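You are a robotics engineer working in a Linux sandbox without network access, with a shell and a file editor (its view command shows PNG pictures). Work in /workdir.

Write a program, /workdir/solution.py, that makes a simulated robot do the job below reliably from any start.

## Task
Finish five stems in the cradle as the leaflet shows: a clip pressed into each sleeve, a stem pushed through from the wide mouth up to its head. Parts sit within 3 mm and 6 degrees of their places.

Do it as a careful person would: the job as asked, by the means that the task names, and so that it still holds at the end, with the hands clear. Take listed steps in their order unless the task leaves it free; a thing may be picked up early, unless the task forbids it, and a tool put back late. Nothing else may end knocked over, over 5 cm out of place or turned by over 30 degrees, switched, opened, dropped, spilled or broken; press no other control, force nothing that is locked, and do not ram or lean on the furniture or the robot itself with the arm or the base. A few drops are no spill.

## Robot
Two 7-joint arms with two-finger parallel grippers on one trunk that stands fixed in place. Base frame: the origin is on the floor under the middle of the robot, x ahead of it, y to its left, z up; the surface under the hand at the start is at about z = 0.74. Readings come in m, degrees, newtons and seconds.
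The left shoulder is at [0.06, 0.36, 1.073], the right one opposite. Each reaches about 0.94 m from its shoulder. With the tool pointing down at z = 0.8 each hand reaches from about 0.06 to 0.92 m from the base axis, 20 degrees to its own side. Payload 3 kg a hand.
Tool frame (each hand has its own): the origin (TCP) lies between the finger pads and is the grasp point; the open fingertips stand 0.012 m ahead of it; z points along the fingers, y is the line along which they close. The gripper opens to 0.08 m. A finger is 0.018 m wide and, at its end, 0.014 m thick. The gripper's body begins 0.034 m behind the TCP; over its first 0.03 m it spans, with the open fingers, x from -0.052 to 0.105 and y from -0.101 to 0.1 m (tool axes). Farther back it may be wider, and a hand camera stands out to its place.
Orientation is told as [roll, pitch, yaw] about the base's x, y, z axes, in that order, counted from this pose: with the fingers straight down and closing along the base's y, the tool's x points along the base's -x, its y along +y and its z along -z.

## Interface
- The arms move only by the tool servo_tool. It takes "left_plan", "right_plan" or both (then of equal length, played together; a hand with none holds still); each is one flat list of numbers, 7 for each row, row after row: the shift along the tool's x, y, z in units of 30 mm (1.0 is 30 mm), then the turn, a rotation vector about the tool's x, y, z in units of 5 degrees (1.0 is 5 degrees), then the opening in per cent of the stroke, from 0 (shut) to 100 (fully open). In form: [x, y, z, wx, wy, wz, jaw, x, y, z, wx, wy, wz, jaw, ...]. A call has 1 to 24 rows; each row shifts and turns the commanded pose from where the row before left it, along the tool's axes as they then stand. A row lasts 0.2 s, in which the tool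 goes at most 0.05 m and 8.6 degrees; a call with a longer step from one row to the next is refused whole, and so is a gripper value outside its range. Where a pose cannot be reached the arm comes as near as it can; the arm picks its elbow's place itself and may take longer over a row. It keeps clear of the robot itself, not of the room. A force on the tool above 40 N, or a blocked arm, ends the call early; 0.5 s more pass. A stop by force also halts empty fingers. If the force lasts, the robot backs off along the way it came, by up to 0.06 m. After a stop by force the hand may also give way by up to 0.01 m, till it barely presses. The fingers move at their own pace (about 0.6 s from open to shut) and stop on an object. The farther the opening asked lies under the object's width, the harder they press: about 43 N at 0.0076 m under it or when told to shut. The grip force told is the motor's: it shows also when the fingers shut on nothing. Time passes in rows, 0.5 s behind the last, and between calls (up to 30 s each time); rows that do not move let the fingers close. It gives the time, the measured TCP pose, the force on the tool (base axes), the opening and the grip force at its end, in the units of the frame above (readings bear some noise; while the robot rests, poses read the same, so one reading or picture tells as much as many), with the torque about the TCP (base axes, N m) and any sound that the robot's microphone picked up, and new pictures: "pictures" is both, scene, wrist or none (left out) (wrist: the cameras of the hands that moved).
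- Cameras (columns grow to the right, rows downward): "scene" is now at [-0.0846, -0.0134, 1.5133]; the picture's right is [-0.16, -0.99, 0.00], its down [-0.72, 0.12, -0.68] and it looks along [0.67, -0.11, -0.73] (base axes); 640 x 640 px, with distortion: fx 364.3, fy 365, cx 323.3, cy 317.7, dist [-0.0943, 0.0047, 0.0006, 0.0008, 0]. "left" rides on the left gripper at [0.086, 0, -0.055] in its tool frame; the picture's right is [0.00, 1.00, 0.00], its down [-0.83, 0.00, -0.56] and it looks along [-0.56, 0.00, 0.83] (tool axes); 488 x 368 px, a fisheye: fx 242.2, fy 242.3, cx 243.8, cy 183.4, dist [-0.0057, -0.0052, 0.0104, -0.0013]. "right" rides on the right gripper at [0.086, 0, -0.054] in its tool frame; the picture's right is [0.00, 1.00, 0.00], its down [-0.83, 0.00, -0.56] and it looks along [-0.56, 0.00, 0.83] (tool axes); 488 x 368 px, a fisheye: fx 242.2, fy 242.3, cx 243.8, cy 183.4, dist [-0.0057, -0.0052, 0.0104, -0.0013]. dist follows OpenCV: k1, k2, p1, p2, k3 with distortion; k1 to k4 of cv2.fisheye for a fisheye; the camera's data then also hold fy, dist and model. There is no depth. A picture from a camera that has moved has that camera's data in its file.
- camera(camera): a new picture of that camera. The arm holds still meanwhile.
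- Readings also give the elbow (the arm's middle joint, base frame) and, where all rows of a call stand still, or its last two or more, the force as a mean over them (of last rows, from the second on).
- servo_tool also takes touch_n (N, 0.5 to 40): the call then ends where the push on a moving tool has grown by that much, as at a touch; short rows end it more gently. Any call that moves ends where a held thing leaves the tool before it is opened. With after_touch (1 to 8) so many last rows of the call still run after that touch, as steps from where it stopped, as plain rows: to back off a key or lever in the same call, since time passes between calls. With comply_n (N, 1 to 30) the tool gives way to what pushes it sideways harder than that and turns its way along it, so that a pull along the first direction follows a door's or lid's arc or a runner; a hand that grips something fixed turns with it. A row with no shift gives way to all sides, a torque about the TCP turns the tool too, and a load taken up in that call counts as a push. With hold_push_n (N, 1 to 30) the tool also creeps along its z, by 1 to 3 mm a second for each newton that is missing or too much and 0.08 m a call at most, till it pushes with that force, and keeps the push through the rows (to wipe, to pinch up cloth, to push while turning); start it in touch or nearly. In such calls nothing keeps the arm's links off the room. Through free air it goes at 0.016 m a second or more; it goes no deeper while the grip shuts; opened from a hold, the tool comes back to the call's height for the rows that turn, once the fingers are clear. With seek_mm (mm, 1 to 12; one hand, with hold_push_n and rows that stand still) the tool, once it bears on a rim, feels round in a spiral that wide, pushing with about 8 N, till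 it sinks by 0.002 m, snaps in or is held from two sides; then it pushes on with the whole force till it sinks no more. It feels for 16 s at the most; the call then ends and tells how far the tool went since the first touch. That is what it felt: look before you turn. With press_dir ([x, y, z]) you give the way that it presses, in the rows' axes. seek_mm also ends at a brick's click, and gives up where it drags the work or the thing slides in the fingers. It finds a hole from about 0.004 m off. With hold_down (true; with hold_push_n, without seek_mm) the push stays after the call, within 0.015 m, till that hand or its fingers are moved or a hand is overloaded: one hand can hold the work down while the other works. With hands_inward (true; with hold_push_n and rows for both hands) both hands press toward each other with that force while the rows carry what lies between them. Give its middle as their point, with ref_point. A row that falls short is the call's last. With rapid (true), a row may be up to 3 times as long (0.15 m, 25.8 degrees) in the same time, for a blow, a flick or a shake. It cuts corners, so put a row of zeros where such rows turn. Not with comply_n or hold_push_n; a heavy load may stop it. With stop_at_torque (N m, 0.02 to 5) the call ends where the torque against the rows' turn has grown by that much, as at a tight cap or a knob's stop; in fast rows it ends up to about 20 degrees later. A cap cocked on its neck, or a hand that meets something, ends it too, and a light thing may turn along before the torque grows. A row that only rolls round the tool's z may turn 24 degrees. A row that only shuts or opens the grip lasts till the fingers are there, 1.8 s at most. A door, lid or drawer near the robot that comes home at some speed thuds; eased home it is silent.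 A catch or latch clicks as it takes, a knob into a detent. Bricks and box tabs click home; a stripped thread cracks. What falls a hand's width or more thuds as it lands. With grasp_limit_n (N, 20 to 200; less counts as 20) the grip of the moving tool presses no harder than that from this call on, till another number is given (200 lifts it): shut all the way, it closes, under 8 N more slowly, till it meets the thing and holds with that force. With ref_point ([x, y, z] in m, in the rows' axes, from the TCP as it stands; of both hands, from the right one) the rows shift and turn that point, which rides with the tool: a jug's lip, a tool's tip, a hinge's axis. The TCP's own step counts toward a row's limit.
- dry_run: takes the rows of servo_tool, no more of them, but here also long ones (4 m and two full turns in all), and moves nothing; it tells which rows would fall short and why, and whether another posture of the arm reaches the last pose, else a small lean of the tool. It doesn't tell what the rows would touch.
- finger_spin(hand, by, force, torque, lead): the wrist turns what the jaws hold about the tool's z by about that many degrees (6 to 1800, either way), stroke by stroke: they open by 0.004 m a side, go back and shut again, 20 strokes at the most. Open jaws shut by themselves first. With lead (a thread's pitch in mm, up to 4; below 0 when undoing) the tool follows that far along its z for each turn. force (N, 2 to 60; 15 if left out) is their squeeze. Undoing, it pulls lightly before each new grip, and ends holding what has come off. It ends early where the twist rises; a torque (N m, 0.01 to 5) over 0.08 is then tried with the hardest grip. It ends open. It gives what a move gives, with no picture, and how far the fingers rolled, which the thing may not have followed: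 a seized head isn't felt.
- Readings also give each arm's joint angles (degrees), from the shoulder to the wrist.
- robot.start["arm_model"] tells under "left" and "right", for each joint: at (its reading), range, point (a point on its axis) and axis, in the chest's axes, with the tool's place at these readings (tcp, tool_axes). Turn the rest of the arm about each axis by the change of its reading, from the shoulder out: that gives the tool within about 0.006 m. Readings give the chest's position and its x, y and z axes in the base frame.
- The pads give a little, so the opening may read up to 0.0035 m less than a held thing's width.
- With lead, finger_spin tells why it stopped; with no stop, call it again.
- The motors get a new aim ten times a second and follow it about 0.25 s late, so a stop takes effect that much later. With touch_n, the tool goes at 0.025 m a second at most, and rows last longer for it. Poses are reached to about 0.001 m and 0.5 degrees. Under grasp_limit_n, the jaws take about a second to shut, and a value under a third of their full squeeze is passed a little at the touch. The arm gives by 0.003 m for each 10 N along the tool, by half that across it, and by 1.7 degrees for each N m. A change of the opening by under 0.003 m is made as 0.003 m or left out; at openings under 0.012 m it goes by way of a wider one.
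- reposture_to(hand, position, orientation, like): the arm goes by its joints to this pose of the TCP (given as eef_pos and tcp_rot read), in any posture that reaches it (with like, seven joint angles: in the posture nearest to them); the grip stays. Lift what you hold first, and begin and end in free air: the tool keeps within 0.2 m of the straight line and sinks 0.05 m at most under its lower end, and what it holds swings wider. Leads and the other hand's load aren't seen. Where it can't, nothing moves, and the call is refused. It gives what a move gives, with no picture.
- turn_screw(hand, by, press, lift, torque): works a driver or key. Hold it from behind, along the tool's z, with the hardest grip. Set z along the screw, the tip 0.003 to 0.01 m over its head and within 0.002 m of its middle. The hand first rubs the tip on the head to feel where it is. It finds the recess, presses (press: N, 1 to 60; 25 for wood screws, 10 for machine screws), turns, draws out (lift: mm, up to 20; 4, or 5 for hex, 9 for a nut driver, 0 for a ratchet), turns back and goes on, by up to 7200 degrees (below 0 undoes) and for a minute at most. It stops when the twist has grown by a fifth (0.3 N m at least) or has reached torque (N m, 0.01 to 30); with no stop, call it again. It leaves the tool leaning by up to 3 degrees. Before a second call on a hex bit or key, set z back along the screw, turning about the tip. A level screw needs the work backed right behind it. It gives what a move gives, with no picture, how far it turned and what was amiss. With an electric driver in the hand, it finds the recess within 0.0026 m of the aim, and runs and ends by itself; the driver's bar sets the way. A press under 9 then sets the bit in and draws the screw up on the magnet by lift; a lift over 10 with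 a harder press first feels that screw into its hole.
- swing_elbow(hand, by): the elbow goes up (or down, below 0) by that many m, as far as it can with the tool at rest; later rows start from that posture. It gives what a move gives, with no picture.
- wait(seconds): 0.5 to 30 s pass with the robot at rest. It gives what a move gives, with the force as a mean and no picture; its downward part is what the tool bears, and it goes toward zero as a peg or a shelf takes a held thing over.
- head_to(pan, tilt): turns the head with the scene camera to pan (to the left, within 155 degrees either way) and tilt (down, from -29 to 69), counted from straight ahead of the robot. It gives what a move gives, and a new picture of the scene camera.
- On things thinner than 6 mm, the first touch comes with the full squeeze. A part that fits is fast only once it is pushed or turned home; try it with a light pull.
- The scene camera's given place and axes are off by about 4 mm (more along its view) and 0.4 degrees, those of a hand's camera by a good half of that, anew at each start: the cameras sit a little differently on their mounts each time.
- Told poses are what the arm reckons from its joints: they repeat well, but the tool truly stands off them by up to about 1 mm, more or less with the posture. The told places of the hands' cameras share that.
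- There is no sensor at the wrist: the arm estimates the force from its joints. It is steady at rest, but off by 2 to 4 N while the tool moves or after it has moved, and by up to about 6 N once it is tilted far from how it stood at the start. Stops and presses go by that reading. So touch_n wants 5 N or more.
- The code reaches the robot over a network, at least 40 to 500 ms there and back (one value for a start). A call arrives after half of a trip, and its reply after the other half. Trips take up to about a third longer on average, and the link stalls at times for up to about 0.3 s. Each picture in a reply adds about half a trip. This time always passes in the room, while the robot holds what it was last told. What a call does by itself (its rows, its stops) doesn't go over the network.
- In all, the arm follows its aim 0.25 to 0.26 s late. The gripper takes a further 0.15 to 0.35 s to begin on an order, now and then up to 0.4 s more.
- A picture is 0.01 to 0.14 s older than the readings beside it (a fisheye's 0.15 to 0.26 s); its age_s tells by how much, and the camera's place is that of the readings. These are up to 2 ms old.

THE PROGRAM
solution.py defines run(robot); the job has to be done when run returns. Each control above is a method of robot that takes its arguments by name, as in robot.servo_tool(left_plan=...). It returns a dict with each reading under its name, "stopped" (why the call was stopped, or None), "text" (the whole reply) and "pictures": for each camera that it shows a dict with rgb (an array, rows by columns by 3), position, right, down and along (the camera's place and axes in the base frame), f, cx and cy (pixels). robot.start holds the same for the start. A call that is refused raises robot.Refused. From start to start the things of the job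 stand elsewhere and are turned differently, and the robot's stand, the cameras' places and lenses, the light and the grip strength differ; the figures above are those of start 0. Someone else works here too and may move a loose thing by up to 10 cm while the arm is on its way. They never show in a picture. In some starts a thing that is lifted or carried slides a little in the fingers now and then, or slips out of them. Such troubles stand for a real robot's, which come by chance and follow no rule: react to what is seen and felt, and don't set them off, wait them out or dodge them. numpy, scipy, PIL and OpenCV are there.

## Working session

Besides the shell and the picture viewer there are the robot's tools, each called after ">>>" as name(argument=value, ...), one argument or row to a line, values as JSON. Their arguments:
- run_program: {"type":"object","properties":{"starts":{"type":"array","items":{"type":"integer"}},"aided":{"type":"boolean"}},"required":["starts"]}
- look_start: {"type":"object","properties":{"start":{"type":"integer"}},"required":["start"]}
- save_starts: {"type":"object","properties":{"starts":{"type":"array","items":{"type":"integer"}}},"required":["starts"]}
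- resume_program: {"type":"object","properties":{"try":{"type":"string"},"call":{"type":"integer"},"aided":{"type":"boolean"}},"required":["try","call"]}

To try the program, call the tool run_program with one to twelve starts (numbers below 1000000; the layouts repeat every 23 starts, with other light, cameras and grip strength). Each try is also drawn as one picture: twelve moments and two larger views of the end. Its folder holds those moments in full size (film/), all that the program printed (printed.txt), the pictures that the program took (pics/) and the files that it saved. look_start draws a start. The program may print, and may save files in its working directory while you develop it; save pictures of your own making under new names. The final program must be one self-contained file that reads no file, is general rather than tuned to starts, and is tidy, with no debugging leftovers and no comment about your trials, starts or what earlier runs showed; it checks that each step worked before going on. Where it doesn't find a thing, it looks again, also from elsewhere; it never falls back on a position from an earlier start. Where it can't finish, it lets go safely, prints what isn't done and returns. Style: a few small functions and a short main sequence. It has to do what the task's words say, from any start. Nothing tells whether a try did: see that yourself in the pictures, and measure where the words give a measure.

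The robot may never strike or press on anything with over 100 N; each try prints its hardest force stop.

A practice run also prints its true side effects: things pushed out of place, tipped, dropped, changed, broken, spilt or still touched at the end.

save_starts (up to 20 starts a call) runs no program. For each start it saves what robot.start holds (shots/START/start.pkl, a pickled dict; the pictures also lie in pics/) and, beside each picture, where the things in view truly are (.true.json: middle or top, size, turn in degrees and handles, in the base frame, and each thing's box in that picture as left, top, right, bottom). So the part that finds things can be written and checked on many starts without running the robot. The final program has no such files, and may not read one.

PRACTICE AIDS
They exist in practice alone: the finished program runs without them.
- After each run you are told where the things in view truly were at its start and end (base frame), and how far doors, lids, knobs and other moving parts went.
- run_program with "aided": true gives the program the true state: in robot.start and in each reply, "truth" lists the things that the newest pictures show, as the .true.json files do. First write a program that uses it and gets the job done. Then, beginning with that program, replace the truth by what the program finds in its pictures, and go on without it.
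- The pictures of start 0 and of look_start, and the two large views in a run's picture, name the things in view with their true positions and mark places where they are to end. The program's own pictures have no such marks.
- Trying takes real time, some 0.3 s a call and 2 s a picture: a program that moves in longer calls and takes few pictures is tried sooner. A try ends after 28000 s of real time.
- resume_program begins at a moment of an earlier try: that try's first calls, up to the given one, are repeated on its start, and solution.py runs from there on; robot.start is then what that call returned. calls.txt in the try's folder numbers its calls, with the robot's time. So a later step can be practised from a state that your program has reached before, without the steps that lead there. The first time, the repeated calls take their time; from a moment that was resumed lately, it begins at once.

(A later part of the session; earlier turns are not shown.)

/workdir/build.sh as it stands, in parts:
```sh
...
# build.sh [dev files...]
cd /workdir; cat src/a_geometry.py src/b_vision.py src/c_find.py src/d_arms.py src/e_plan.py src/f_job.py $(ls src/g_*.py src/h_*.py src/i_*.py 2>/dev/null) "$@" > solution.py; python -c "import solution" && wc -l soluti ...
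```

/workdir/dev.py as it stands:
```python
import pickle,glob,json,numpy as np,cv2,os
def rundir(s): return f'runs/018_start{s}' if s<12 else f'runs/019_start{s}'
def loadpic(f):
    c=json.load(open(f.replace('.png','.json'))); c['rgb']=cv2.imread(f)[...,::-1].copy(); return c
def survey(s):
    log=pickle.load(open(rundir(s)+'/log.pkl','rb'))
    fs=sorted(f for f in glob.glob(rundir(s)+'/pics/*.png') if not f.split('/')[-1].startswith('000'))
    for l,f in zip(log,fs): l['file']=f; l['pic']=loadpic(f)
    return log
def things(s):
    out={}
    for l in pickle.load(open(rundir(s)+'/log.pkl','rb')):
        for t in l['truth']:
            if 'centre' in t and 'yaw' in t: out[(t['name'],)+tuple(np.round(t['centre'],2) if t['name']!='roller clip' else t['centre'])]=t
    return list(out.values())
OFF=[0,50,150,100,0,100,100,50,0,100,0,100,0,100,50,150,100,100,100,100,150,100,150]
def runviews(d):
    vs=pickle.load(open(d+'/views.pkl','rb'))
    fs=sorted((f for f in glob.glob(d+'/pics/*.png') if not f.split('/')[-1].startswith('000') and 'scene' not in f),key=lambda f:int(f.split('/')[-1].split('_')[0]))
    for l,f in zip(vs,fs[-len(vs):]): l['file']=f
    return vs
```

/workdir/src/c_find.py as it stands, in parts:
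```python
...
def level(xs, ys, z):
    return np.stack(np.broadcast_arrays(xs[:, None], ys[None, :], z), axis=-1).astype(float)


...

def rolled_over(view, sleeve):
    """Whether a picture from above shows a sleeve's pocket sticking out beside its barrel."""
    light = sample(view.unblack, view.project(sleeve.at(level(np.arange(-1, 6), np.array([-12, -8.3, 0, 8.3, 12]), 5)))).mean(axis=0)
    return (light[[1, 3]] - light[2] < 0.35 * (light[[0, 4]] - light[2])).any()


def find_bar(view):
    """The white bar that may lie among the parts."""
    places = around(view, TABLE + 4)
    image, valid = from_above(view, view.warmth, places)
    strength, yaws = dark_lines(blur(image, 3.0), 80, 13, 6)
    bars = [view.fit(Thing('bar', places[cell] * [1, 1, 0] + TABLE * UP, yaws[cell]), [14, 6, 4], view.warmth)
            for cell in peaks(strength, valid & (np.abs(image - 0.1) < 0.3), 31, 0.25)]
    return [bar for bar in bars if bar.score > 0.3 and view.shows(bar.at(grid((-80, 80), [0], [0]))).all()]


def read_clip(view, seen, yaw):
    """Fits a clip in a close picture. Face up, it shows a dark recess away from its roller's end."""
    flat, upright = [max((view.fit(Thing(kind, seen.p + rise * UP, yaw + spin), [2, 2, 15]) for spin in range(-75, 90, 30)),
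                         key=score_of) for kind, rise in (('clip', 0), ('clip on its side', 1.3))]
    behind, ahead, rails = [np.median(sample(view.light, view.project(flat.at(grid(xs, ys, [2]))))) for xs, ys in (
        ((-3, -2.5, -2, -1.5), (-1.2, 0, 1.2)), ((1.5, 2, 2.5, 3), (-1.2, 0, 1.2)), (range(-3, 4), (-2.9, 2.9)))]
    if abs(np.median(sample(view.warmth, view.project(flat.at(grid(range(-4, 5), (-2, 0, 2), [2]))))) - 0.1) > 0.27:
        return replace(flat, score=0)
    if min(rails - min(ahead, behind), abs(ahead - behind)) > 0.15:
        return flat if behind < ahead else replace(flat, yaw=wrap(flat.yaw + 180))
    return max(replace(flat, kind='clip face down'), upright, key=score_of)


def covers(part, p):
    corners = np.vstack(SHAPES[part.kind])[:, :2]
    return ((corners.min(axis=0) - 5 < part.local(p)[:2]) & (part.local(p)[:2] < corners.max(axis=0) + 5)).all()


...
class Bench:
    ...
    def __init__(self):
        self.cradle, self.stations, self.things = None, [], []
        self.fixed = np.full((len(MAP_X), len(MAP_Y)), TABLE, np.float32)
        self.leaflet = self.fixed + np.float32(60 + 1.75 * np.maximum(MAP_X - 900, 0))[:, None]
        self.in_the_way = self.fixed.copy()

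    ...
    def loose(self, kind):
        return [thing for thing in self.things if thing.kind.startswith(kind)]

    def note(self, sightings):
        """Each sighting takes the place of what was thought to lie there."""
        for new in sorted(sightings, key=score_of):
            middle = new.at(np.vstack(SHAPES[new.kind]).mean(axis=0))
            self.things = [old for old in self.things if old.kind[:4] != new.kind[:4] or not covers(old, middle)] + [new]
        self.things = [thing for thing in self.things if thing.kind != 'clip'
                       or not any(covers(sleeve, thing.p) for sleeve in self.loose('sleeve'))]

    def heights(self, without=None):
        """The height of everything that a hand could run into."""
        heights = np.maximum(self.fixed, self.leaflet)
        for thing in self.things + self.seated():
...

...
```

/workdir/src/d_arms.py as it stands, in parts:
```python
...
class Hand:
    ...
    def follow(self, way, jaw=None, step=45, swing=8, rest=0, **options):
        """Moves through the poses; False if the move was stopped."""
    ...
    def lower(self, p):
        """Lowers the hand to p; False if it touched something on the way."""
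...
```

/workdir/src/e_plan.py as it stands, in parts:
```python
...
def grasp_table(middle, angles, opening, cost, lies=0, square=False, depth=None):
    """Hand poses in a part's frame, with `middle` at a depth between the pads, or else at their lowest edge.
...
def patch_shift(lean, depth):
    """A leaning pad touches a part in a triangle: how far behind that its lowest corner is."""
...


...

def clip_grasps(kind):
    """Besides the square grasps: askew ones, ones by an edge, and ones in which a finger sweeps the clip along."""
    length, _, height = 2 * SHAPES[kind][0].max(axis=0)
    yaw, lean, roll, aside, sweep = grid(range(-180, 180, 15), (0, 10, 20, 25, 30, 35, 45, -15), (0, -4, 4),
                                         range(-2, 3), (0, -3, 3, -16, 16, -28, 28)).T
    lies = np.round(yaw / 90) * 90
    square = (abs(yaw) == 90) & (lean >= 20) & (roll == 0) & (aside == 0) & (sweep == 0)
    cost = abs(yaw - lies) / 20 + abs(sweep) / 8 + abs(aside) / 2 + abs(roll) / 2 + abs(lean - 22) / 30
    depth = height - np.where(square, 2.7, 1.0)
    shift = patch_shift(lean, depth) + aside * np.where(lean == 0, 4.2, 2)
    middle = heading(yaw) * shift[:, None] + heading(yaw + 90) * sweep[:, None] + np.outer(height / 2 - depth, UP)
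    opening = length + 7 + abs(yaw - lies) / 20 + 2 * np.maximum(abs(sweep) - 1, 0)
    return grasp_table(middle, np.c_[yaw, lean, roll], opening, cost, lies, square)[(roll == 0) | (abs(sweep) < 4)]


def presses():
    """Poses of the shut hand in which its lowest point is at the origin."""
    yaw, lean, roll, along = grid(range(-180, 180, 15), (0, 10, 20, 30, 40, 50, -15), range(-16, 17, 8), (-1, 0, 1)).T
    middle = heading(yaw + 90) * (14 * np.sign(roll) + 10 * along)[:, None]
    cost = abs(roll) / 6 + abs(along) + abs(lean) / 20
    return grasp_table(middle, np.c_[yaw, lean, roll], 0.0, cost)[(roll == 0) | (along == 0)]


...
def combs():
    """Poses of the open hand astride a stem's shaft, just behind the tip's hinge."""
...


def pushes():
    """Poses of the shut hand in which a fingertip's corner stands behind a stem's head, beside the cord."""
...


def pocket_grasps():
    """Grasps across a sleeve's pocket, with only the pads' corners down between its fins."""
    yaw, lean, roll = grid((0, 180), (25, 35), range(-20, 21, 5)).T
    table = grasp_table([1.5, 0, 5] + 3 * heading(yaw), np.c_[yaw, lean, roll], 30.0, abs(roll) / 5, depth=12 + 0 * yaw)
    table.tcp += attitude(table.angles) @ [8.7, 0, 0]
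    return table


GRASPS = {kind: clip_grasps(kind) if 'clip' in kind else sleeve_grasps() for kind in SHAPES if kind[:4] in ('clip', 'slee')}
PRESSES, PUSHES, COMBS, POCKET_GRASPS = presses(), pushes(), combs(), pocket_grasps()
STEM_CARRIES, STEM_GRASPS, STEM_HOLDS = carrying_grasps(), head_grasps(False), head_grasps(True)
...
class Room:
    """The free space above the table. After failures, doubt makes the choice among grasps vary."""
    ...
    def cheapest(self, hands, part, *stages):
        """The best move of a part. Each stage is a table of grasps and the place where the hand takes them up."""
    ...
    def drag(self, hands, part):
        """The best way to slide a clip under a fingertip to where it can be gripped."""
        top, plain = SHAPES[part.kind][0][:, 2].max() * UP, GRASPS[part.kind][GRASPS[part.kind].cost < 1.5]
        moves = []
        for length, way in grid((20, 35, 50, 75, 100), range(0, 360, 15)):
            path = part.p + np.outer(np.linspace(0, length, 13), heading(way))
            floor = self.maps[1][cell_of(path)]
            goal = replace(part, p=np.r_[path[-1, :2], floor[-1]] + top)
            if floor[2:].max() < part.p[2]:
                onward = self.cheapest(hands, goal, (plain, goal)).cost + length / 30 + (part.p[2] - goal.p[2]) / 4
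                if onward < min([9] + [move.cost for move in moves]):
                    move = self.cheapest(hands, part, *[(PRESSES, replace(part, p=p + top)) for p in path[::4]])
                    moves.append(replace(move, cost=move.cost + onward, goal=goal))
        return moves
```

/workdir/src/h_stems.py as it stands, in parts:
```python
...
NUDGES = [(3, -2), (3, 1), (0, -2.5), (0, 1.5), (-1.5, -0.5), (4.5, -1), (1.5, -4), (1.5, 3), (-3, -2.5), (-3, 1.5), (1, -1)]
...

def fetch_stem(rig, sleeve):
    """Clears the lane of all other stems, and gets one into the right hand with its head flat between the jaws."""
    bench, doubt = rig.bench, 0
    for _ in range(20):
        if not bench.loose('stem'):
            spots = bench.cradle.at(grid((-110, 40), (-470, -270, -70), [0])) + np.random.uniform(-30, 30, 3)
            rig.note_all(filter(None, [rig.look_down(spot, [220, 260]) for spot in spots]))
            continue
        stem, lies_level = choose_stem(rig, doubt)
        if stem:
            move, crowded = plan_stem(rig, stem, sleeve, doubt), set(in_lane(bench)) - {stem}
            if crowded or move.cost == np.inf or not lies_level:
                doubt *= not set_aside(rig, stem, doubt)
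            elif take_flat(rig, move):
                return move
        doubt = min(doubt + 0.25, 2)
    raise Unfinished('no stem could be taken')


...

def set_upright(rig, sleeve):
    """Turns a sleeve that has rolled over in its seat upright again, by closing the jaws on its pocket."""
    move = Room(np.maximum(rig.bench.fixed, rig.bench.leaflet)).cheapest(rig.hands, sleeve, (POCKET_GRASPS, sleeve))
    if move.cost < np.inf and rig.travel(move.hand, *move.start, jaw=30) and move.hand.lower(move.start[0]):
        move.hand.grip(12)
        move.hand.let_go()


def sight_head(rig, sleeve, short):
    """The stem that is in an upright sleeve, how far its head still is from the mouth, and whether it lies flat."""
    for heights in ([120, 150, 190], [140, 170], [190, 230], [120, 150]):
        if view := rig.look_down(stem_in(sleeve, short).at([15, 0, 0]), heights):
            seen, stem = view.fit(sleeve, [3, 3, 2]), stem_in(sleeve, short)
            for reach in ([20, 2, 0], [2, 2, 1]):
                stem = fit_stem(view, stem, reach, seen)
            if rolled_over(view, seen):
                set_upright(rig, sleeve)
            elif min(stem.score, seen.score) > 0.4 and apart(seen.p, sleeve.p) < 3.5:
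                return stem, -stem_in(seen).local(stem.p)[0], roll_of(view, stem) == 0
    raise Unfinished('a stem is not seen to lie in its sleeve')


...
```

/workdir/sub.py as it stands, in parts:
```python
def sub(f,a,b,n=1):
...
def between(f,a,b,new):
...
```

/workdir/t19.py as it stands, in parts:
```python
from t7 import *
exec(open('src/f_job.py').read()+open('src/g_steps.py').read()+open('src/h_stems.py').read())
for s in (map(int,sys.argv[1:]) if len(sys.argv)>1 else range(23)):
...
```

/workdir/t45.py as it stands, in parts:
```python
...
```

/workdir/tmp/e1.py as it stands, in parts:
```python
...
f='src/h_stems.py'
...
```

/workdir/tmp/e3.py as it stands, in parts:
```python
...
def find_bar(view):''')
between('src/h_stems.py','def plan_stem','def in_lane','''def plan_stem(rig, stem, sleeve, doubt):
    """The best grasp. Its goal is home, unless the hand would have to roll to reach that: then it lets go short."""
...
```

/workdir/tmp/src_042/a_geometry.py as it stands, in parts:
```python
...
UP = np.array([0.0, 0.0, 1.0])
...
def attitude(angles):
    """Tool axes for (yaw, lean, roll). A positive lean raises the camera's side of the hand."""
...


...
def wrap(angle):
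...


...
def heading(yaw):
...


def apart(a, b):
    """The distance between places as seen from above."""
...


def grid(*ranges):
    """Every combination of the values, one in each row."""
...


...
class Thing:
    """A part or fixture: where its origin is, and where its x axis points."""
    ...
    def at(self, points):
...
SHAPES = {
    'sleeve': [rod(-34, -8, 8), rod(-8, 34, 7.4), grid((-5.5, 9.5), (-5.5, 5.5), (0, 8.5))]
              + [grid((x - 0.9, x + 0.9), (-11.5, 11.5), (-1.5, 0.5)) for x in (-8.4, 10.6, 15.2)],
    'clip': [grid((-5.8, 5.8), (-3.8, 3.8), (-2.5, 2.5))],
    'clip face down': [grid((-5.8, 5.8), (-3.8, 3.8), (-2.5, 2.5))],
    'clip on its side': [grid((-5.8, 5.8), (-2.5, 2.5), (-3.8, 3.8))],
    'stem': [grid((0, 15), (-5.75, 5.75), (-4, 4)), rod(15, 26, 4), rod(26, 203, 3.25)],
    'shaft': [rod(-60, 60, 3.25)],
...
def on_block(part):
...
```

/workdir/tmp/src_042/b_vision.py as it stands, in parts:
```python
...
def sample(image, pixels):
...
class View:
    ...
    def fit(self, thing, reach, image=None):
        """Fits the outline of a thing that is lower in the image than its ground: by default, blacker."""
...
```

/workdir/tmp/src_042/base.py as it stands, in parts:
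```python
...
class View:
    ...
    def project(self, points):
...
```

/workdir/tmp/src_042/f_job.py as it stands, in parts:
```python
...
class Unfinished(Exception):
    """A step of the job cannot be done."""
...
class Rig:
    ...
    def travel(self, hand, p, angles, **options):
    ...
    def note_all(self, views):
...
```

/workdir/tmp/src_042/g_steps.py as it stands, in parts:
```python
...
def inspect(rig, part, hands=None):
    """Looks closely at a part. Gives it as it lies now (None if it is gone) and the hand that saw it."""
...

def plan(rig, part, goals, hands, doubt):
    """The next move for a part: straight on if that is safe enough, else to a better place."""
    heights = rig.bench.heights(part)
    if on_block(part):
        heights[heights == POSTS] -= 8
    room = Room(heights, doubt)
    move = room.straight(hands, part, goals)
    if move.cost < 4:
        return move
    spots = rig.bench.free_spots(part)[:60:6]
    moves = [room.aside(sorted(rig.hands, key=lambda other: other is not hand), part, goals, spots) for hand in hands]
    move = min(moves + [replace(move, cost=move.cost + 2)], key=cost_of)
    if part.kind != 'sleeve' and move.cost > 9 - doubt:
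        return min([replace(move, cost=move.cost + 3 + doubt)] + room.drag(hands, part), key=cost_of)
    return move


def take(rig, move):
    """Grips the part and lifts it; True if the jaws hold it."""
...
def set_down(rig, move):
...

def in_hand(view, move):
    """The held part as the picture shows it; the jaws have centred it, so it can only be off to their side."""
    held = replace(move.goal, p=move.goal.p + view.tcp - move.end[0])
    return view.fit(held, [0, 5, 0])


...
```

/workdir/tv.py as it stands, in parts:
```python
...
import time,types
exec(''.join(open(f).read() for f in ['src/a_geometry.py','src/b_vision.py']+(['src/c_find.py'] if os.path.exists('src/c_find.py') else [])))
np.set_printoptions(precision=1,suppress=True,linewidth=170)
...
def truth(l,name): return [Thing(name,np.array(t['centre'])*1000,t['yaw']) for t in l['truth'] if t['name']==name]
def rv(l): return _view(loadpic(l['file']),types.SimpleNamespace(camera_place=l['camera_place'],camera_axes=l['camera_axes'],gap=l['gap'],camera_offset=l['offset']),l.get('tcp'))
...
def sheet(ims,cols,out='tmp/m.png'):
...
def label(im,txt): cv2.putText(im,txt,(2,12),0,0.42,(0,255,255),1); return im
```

```bash
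cd /workdir && cat > tmp/e4.py <<'E'
from sub import *
sub('src/a_geometry.py',"""    'stem': [grid""","""    'clip on its end': [grid((-3.8, 3.8), (-2.5, 2.5), (-5.8, 5.8))],
    'stem': [grid""")
between('src/c_find.py','def read_clip','def covers','''def read_clip(view, seen, yaw):
    """Fits a clip in a close picture. Face up, it shows a dark recess away from its roller's end."""
    fits = [max((view.fit(Thing(kind, seen.p + rise * UP, yaw + spin), [2, 2, 15]) for spin in range(-75, 90, 30)), key=score_of)
            for kind, rise in (('clip face down', 0), ('clip on its side', 1.3), ('clip on its end', 3.3))]
    flat, best = fits[0], max(fits, key=score_of)
    behind, ahead, rails = [np.median(sample(view.light, view.project(flat.at(grid(xs, ys, [2]))))) for xs, ys in (
        ((-3, -2.5, -2, -1.5), (-1.2, 0, 1.2)), ((1.5, 2, 2.5, 3), (-1.2, 0, 1.2)), (range(-3, 4), (-2.9, 2.9)))]
    if abs(np.median(sample(view.warmth, view.project(best.at(grid(range(-3, 4), (-1.7, 0, 1.7), [2]))))) - 0.1) > 0.27:
        return replace(best, score=0)
    if min(rails - min(ahead, behind), abs(ahead - behind)) > 0.15 and flat.score > 0.7 * best.score:
        return replace(flat, kind='clip', yaw=wrap(flat.yaw + 180 * (ahead < behind)))
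    return best


''')
sub('src/c_find.py',"self.cradle, self.stations, self.things = None, [], []","self.cradle, self.stations, self.things, self.setbacks = None, [], [], []")
sub('src/c_find.py','''    def note(self, sightings):''','''    def doubt(self, part):
        """How often something has been tried in vain where the part lies."""
        return sum(apart(place, part.p) < 15 for place in self.setbacks)

    def promise(self, part):
        return part.score + on_block(part) - 0.4 * self.doubt(part)

    def note(self, sightings):''')
between('src/c_find.py','def rolled_over','def find_bar','''def rolled_over(view, sleeve):
    """The side (1 is its left) at which a picture from above shows a sleeve's pocket sticking out; 0 if it is on top."""
    light = sample(view.unblack, view.project(sleeve.at(level(np.arange(-1, 6), np.array([-12, -8.3, 0, 8.3, 12]), 5)))).mean(axis=0)
    return (light[[1, 3]] - light[2] < 0.35 * (light[[0, 4]] - light[2])) @ [-1, 1]


''')
between('src/e_plan.py','def clip_grasps','def presses','''def clip_grasps(kind):
    """Besides the square grasps: askew ones, ones by an edge, and ones in which a finger sweeps the clip along."""
    length, width, height = 2 * SHAPES[kind][0].max(axis=0)
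    yaw, lean, roll, aside, sweep = grid(np.arange(-180, 180, 7.5), (0, 10, 20, 25, 30, 35, 45, -15), (0, -4, 4),
                                         range(-2, 3), (0, -3, 3, -16, 16, -28, 28)).T
    lies = np.round(yaw / 90) * 90
    square = (abs(yaw) == 90) & (lean >= 20) & (roll == 0) & (aside == 0) & (sweep == 0)
    opening = abs(heading(yaw)) @ [width, length, 0] + 7 + 2 * np.maximum(abs(sweep) - 1, 0)
    depth = height - np.where(square, 2.9, 1.0)
    patch = (depth - abs(roll) * (opening + 28) / 115) / np.sin(np.radians(2 * abs(lean) + 1)) * 2
    overhang = np.maximum(np.where(abs(lies) == 90, width, length) - patch, 0)
    cost = (((yaw - lies) / 20) ** 2 + abs(yaw - lies) * overhang / 20 + abs(sweep) / 8 + abs(aside) / 2 + abs(roll) / 2
            + abs(lean - 22) / 30)
    shift = patch_shift(lean, depth) + aside * np.where(lean == 0, 4.2, 2)
    middle = heading(yaw) * shift[:, None] + heading(yaw + 90) * sweep[:, None] + np.outer(height / 2 - depth, UP)
    return grasp_table(middle, np.c_[yaw, lean, roll], opening, cost, lies, square)[(roll == 0) | (abs(sweep) < 4)]


''')
between('src/e_plan.py','def pocket_grasps','GRASPS = {kind','''def nudges():
    """Poses of the half open hand in which the lowest corner of a pad is at the origin and faces along x."""
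    yaw, lean, roll = grid((90, -90), (25, 35), range(-20, 21, 5)).T
    table = grasp_table(3 * heading(yaw), np.c_[yaw, lean, roll], 26.0, abs(roll) / 5, depth=12 + 0 * yaw)
    table.tcp += attitude(table.angles) @ [8.7, 0, 0] - attitude(table.angles)[..., 1] * 13 * np.sign(yaw)[:, None]
    return table


''')
sub('src/e_plan.py',"COMBS, POCKET_GRASPS = presses(), pushes(), combs(), pocket_grasps()","COMBS, NUDGES = presses(), pushes(), combs(), nudges()")
sub('src/e_plan.py',"cost=move.cost + onward, goal=goal","cost=move.cost / 2 + onward, goal=goal")
sub('src/h_stems.py',"NUDGES","DODGES",0)
between('src/h_stems.py','def set_upright','def sight_head','''def set_upright(rig, sleeve, side):
    """Turns a sleeve that has rolled over in its seat upright again: one pad pushes its pocket back on top."""
    stages = [(NUDGES, Thing('pad', sleeve.at([1.5, side * off, 3]), sleeve.yaw - side * 90)) for off in (13.5, 6)]
    move = Room(np.maximum(rig.bench.fixed, rig.bench.leaflet)).cheapest(rig.hands, sleeve, *stages)
    hand, (p, angles) = move.hand, move.start
    if move.cost < np.inf and rig.travel(hand, p, angles, jaw=26) and hand.lower(p):
        hand.follow([(hand.aim + move.end[0] - p + rise * UP, hand.angles) for rise in (0, 7)], step=1.5)
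        hand.rise(20, step=10)


''')
sub('src/h_stems.py','''            if rolled_over(view, seen):
                set_upright(rig, sleeve)''','''            if side := rolled_over(view, seen):
                set_upright(rig, sleeve, side)''')
sub('src/g_steps.py','def plan(rig, part, goals, hands, doubt):','def plan(rig, part, goals, hands):')
sub('src/g_steps.py','    heights = rig.bench.heights(part)\n','    heights, doubt = rig.bench.heights(part), rig.bench.doubt(part)\n')
sub('src/g_steps.py','''move.cost > 9 - doubt:
        return min([replace(move, cost=move.cost + 3 + doubt)]''','''move.cost > 8 - 3 * doubt:
        return min([replace(move, cost=move.cost + 3 * doubt)]''')
between('src/g_steps.py','def fetch','def in_hand','''def size_up(rig, part, goals):
    """The next move for a part, as the hand that is to make it sees the part; None if it is gone or cannot be moved."""
    part, seer = inspect(rig, part)
    move = part and plan(rig, part, goals, rig.hands)
    if part and move.hand is not seer and move.cost < np.inf:
        part, seer = inspect(rig, part, [move.hand])
        move = part and plan(rig, part, goals, [seer])
    return move if part and move.cost < np.inf else None


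def fetch(rig, kind, goals):
    """Gets a part into a hand that can set it in one of the goals, moving it about first if need be."""
    bench, move = rig.bench, None
    for search in range(5):
        for _ in range(9):
            if not bench.loose(kind):
                break
            part = move.goal if move and move.goal in bench.things else max(bench.loose(kind), key=bench.promise)
            move = size_up(rig, part, goals)
            if move and move.grasp.opening == 0:
                bench.setbacks.append(move.part.p)
                drag(rig, move)
            elif not move or not take(rig, move):
                bench.setbacks.append(move.part.p if move else part.p)
            elif move.goal in goals:
                return move
            else:
                set_down(rig, move)
        rig.note_all(rig.sweep(np.array([45, 100, 0]) * (-1) ** search, 190))
    raise Unfinished(f'no {kind} could be taken')


''')
E
PYTHONPATH=. python tmp/e4.py && ./build.sh src/z_dev.py tmp/cp.py && python t45.py && cat > t46.py <<'E'
from tv import *
import collections
cnt=collections.Counter()
for run in sorted(glob.glob('runs/0[34]*_start*')):
  if not os.path.exists(run+'/views.pkl'): continue
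  for l in runviews(run):
    if l['tag']=='clip' and 'camera_place' in l:
        v=rv(l); ts=[t for t in l['truth'] if t['name']=='roller clip']
        if not ts: continue
        t=min(ts,key=lambda t:apart(np.array(t['centre'])*1000,v.place)); p=np.array(t['centre'])*1000
        if apart(p,v.place)>12 or v.place[2]-p[2]>170 or p[2]>765: continue
        h=round((t['foot_top_z'][1]-t['foot_top_z'][0])*1000); z=740 if t['foot_top_z'][0]<0.745 else 748
        true='end' if h>10 else 'side' if t['tilt']>45 and t['tilt']<135 else 'down' if t['tilt']>135 else 'clip'
        r=read_clip(v,Thing('clip',np.r_[p[:2]+np.random.uniform(-.7,.7,2),z+2.5],0),0)
        cnt[true,r.kind]+=1
        if r.kind.split()[-1]!=true or r.score<0.42 or true=='end' and l['call']>495: print(run,l['call'],true,t['tilt'],h,r.kind,'%.2f'%r.score,(r.p-p).round(1),round(v.place[2]-p[2]))
print(cnt)
E
python t46.py
```

```text
1732 solution.py
Thing(kind='cradle', p=array([770.3,  83. , 740. ]), yaw=0.04301219651117094, score=0.41035500168800354) [('clip', array([738.,  -4., 742.]), 0.47), ('clip', array([675., -21., 742.]), 0.49), ('clip', array([894., 160., 742.]), 0.51)] 925
175 8.1 left [-7.5 30.   4. ] o16 tcp[-2.1 -0.8 14.7] -> [893.1 159.2 742.5] 0.08015084266662598
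drags 3 0.1262505054473877
    12.2 left [15. 30.  8.] o0 tcp[-4.6 11.1 16.5] -> [893.1 259.2 742.5]
    16.7 left [ 0. 30.  8.] o0 tcp[-1.5 11.9 16.5] -> [912.5 231.6 742.5]
    inf left [-180.    0.  -16.] o0 tcp[-0.  10.7 15.4] -> [893.1 234.2 742.5]
-152 13.0 left [-15.  25.   4.] o21 tcp[-5.4 -2.7 14.7] -> [893.1 159.2 742.5] 0.07979726791381836
drags 3 0.11256980895996094
    12.3 left [-15.  30.   8.] o0 tcp[ 1.6 11.9 16.5] -> [893.1 259.2 742.5]
    15.4 left [-15.  30.   8.] o0 tcp[ 1.6 11.9 16.5] -> [906.  207.5 742.5]
    inf left [-180.    0.  -16.] o0 tcp[-0.  10.7 15.4] -> [893.1 234.2 742.5]
90 8.5 left [75. 30.  4.] o20 tcp[-0.  -4.1 14.9] -> [893.1 159.2 742.5] 0.07659101486206055
drags 10 0.18471288681030273
    12.0 left [90. 30.  8.] o0 tcp[-11.9  -1.5  16.5] -> [903.1 176.5 742.5]
    12.7 left [90. 30.  8.] o0 tcp[-11.9  -1.5  16.5] -> [902.2 193.  742.5]
    14.3 left [90. 30.  8.] o0 tcp[-11.9  -1.5  16.5] -> [912.5 231.6 742.5]
runs/030_start14 363 down 180 5 clip 0.57 [-0.8 -0.   0.5] 80
runs/041_start10 296 clip 0 5 clip 0.37 [ 1.5 -3.1  0.5] 96
runs/042_start10 377 clip 0 5 clip on its end 0.47 [3.5 0.1 3.8] 95
runs/044_start15 496 end 90 11 clip on its end 0.48 [-0.6 -0.4 -0.2] 75
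runs/044_start15 503 end 90 11 clip on its end 0.50 [-0.3 -0.5 -0.2] 75
runs/044_start15 530 end 90 11 clip on its end 0.54 [ 0.1 -0.6 -0.2] 77
runs/044_start4 251 clip 14 8 clip 0.36 [ 0.9 -0.8 -1.5] 78
runs/044_start7 272 clip 0 5 clip on its end 0.57 [3.8 2.7 3.8] 83
runs/044_start7 277 clip 0 5 clip on its end 0.64 [2.5 0.1 3.8] 81
Counter({('clip', 'clip'): 102, ('end', 'clip on its end'): 19, ('side', 'clip on its side'): 5, ('clip', 'clip on its end'): 3, ('down', 'clip face down'): 1, ('down', 'clip'): 1})
```

```bash
cd /workdir && cat > t47.py <<'E'
from tv import *
ims=[]
for run,c in (('030_start14',363),('041_start10',296),('042_start10',377),('044_start4',251),('044_start7',272),('044_start7',277),('044_start15',496),('044_start15',530)):
    l=[l for l in runviews('runs/'+run) if l['call']==c][0]; v=rv(l)
    t=min(truth(l,'roller clip'),key=lambda t:apart(t.p,v.place))
    ims.append(label(patch(v,t,t.p[2]+2,half=15,res=0.1),f'{run} {c} {t.p}'))
    z=740 if t.p[2]<748 else 748
    seen=Thing('clip',np.r_[t.p[:2],z+2.5],0)
    fits=[max((v.fit(Thing(kind, seen.p + rise * UP, spin), [2, 2, 15]) for spin in range(-75, 90, 30)), key=score_of) for kind, rise in (('clip face down', 0), ('clip on its side', 1.3), ('clip on its end', 3.3))]
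    print(run,c,[round(float(f.score),2) for f in fits],[(f.p-t.p)[:2] for f in fits])
sheet(ims,4)
E
python t47.py; grep "##" runs/030_start14/notes.txt | awk '{n=substr($1,2)+0; if(n>=350&&n<=412)print}' | cut -c1-140
```

```text
030_start14 363 [0.57, 0.46, 0.68] [array([-0.8, -0. ]), array([-1.6, -0.1]), array([-0.8, -1.5])]
041_start10 296 [0.37, 0.33, 0.47] [array([ 1.5, -3.1]), array([-1. ,  0.3]), array([ 2.1, -0.1])]
042_start10 377 [0.32, 0.29, 0.38] [array([ 0.6, -0.8]), array([ 1.8, -2. ]), array([2.7, 0.7])]
044_start4 251 [0.36, 0.46, 0.5] [array([ 1. , -0.5]), array([-0.2, -0.4]), array([0.3, 0.9])]
044_start7 272 [0.4, 0.36, 0.47] [array([ 0.9, -0.4]), array([ 2.7, -1.2]), array([ 3.5, -1.7])]
044_start7 277 [0.49, 0.4, 0.65] [array([ 2.6, -0.9]), array([ 1.2, -0.3]), array([2.5, 0.1])]
044_start15 496 [0.26, 0.3, 0.48] [array([-0.3,  0.2]), array([ 0.6, -1.7]), array([-0.6, -0.4])]
044_start15 530 [0.36, 0.4, 0.54] [array([ 3.2, -0.3]), array([ 0.2, -2.5]), array([ 0.1, -0.6])]
[363] ## inspect clip face down [651.1 206.3 742.5] -63 s0.59 err [-0.9  0.3  0.5] 177 left 9s
[363] ## plan 0.0 left [ 90. -22.   0.] o19 -> clip on its side [651.1 206.3 742.5] -63 0s
[370] ## take True gap 10.3 13s
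[382] ## inspect clip on its side [651.2 205.2 743.8] -67 s0.70 err [-0.8  0.2 -0.2] 177 left 7s
[382] ## plan 0.0 left [ 90. -22.   0.] o19 -> clip on its side [651.2 205.2 743.8] -67 0s
[390] ## take True gap 10.6 15s
[402] ## inspect clip [650.5 204.8 742.5] 117 s0.59 err [-1.5 -0.2  0.5] 3 left 9s
[402] ## plan 0.1 left [90. 20.  0.] o19 -> GOAL [769.7 -16.5 785.5] 90 0s
[411] ## take True gap 10.6 15s
```

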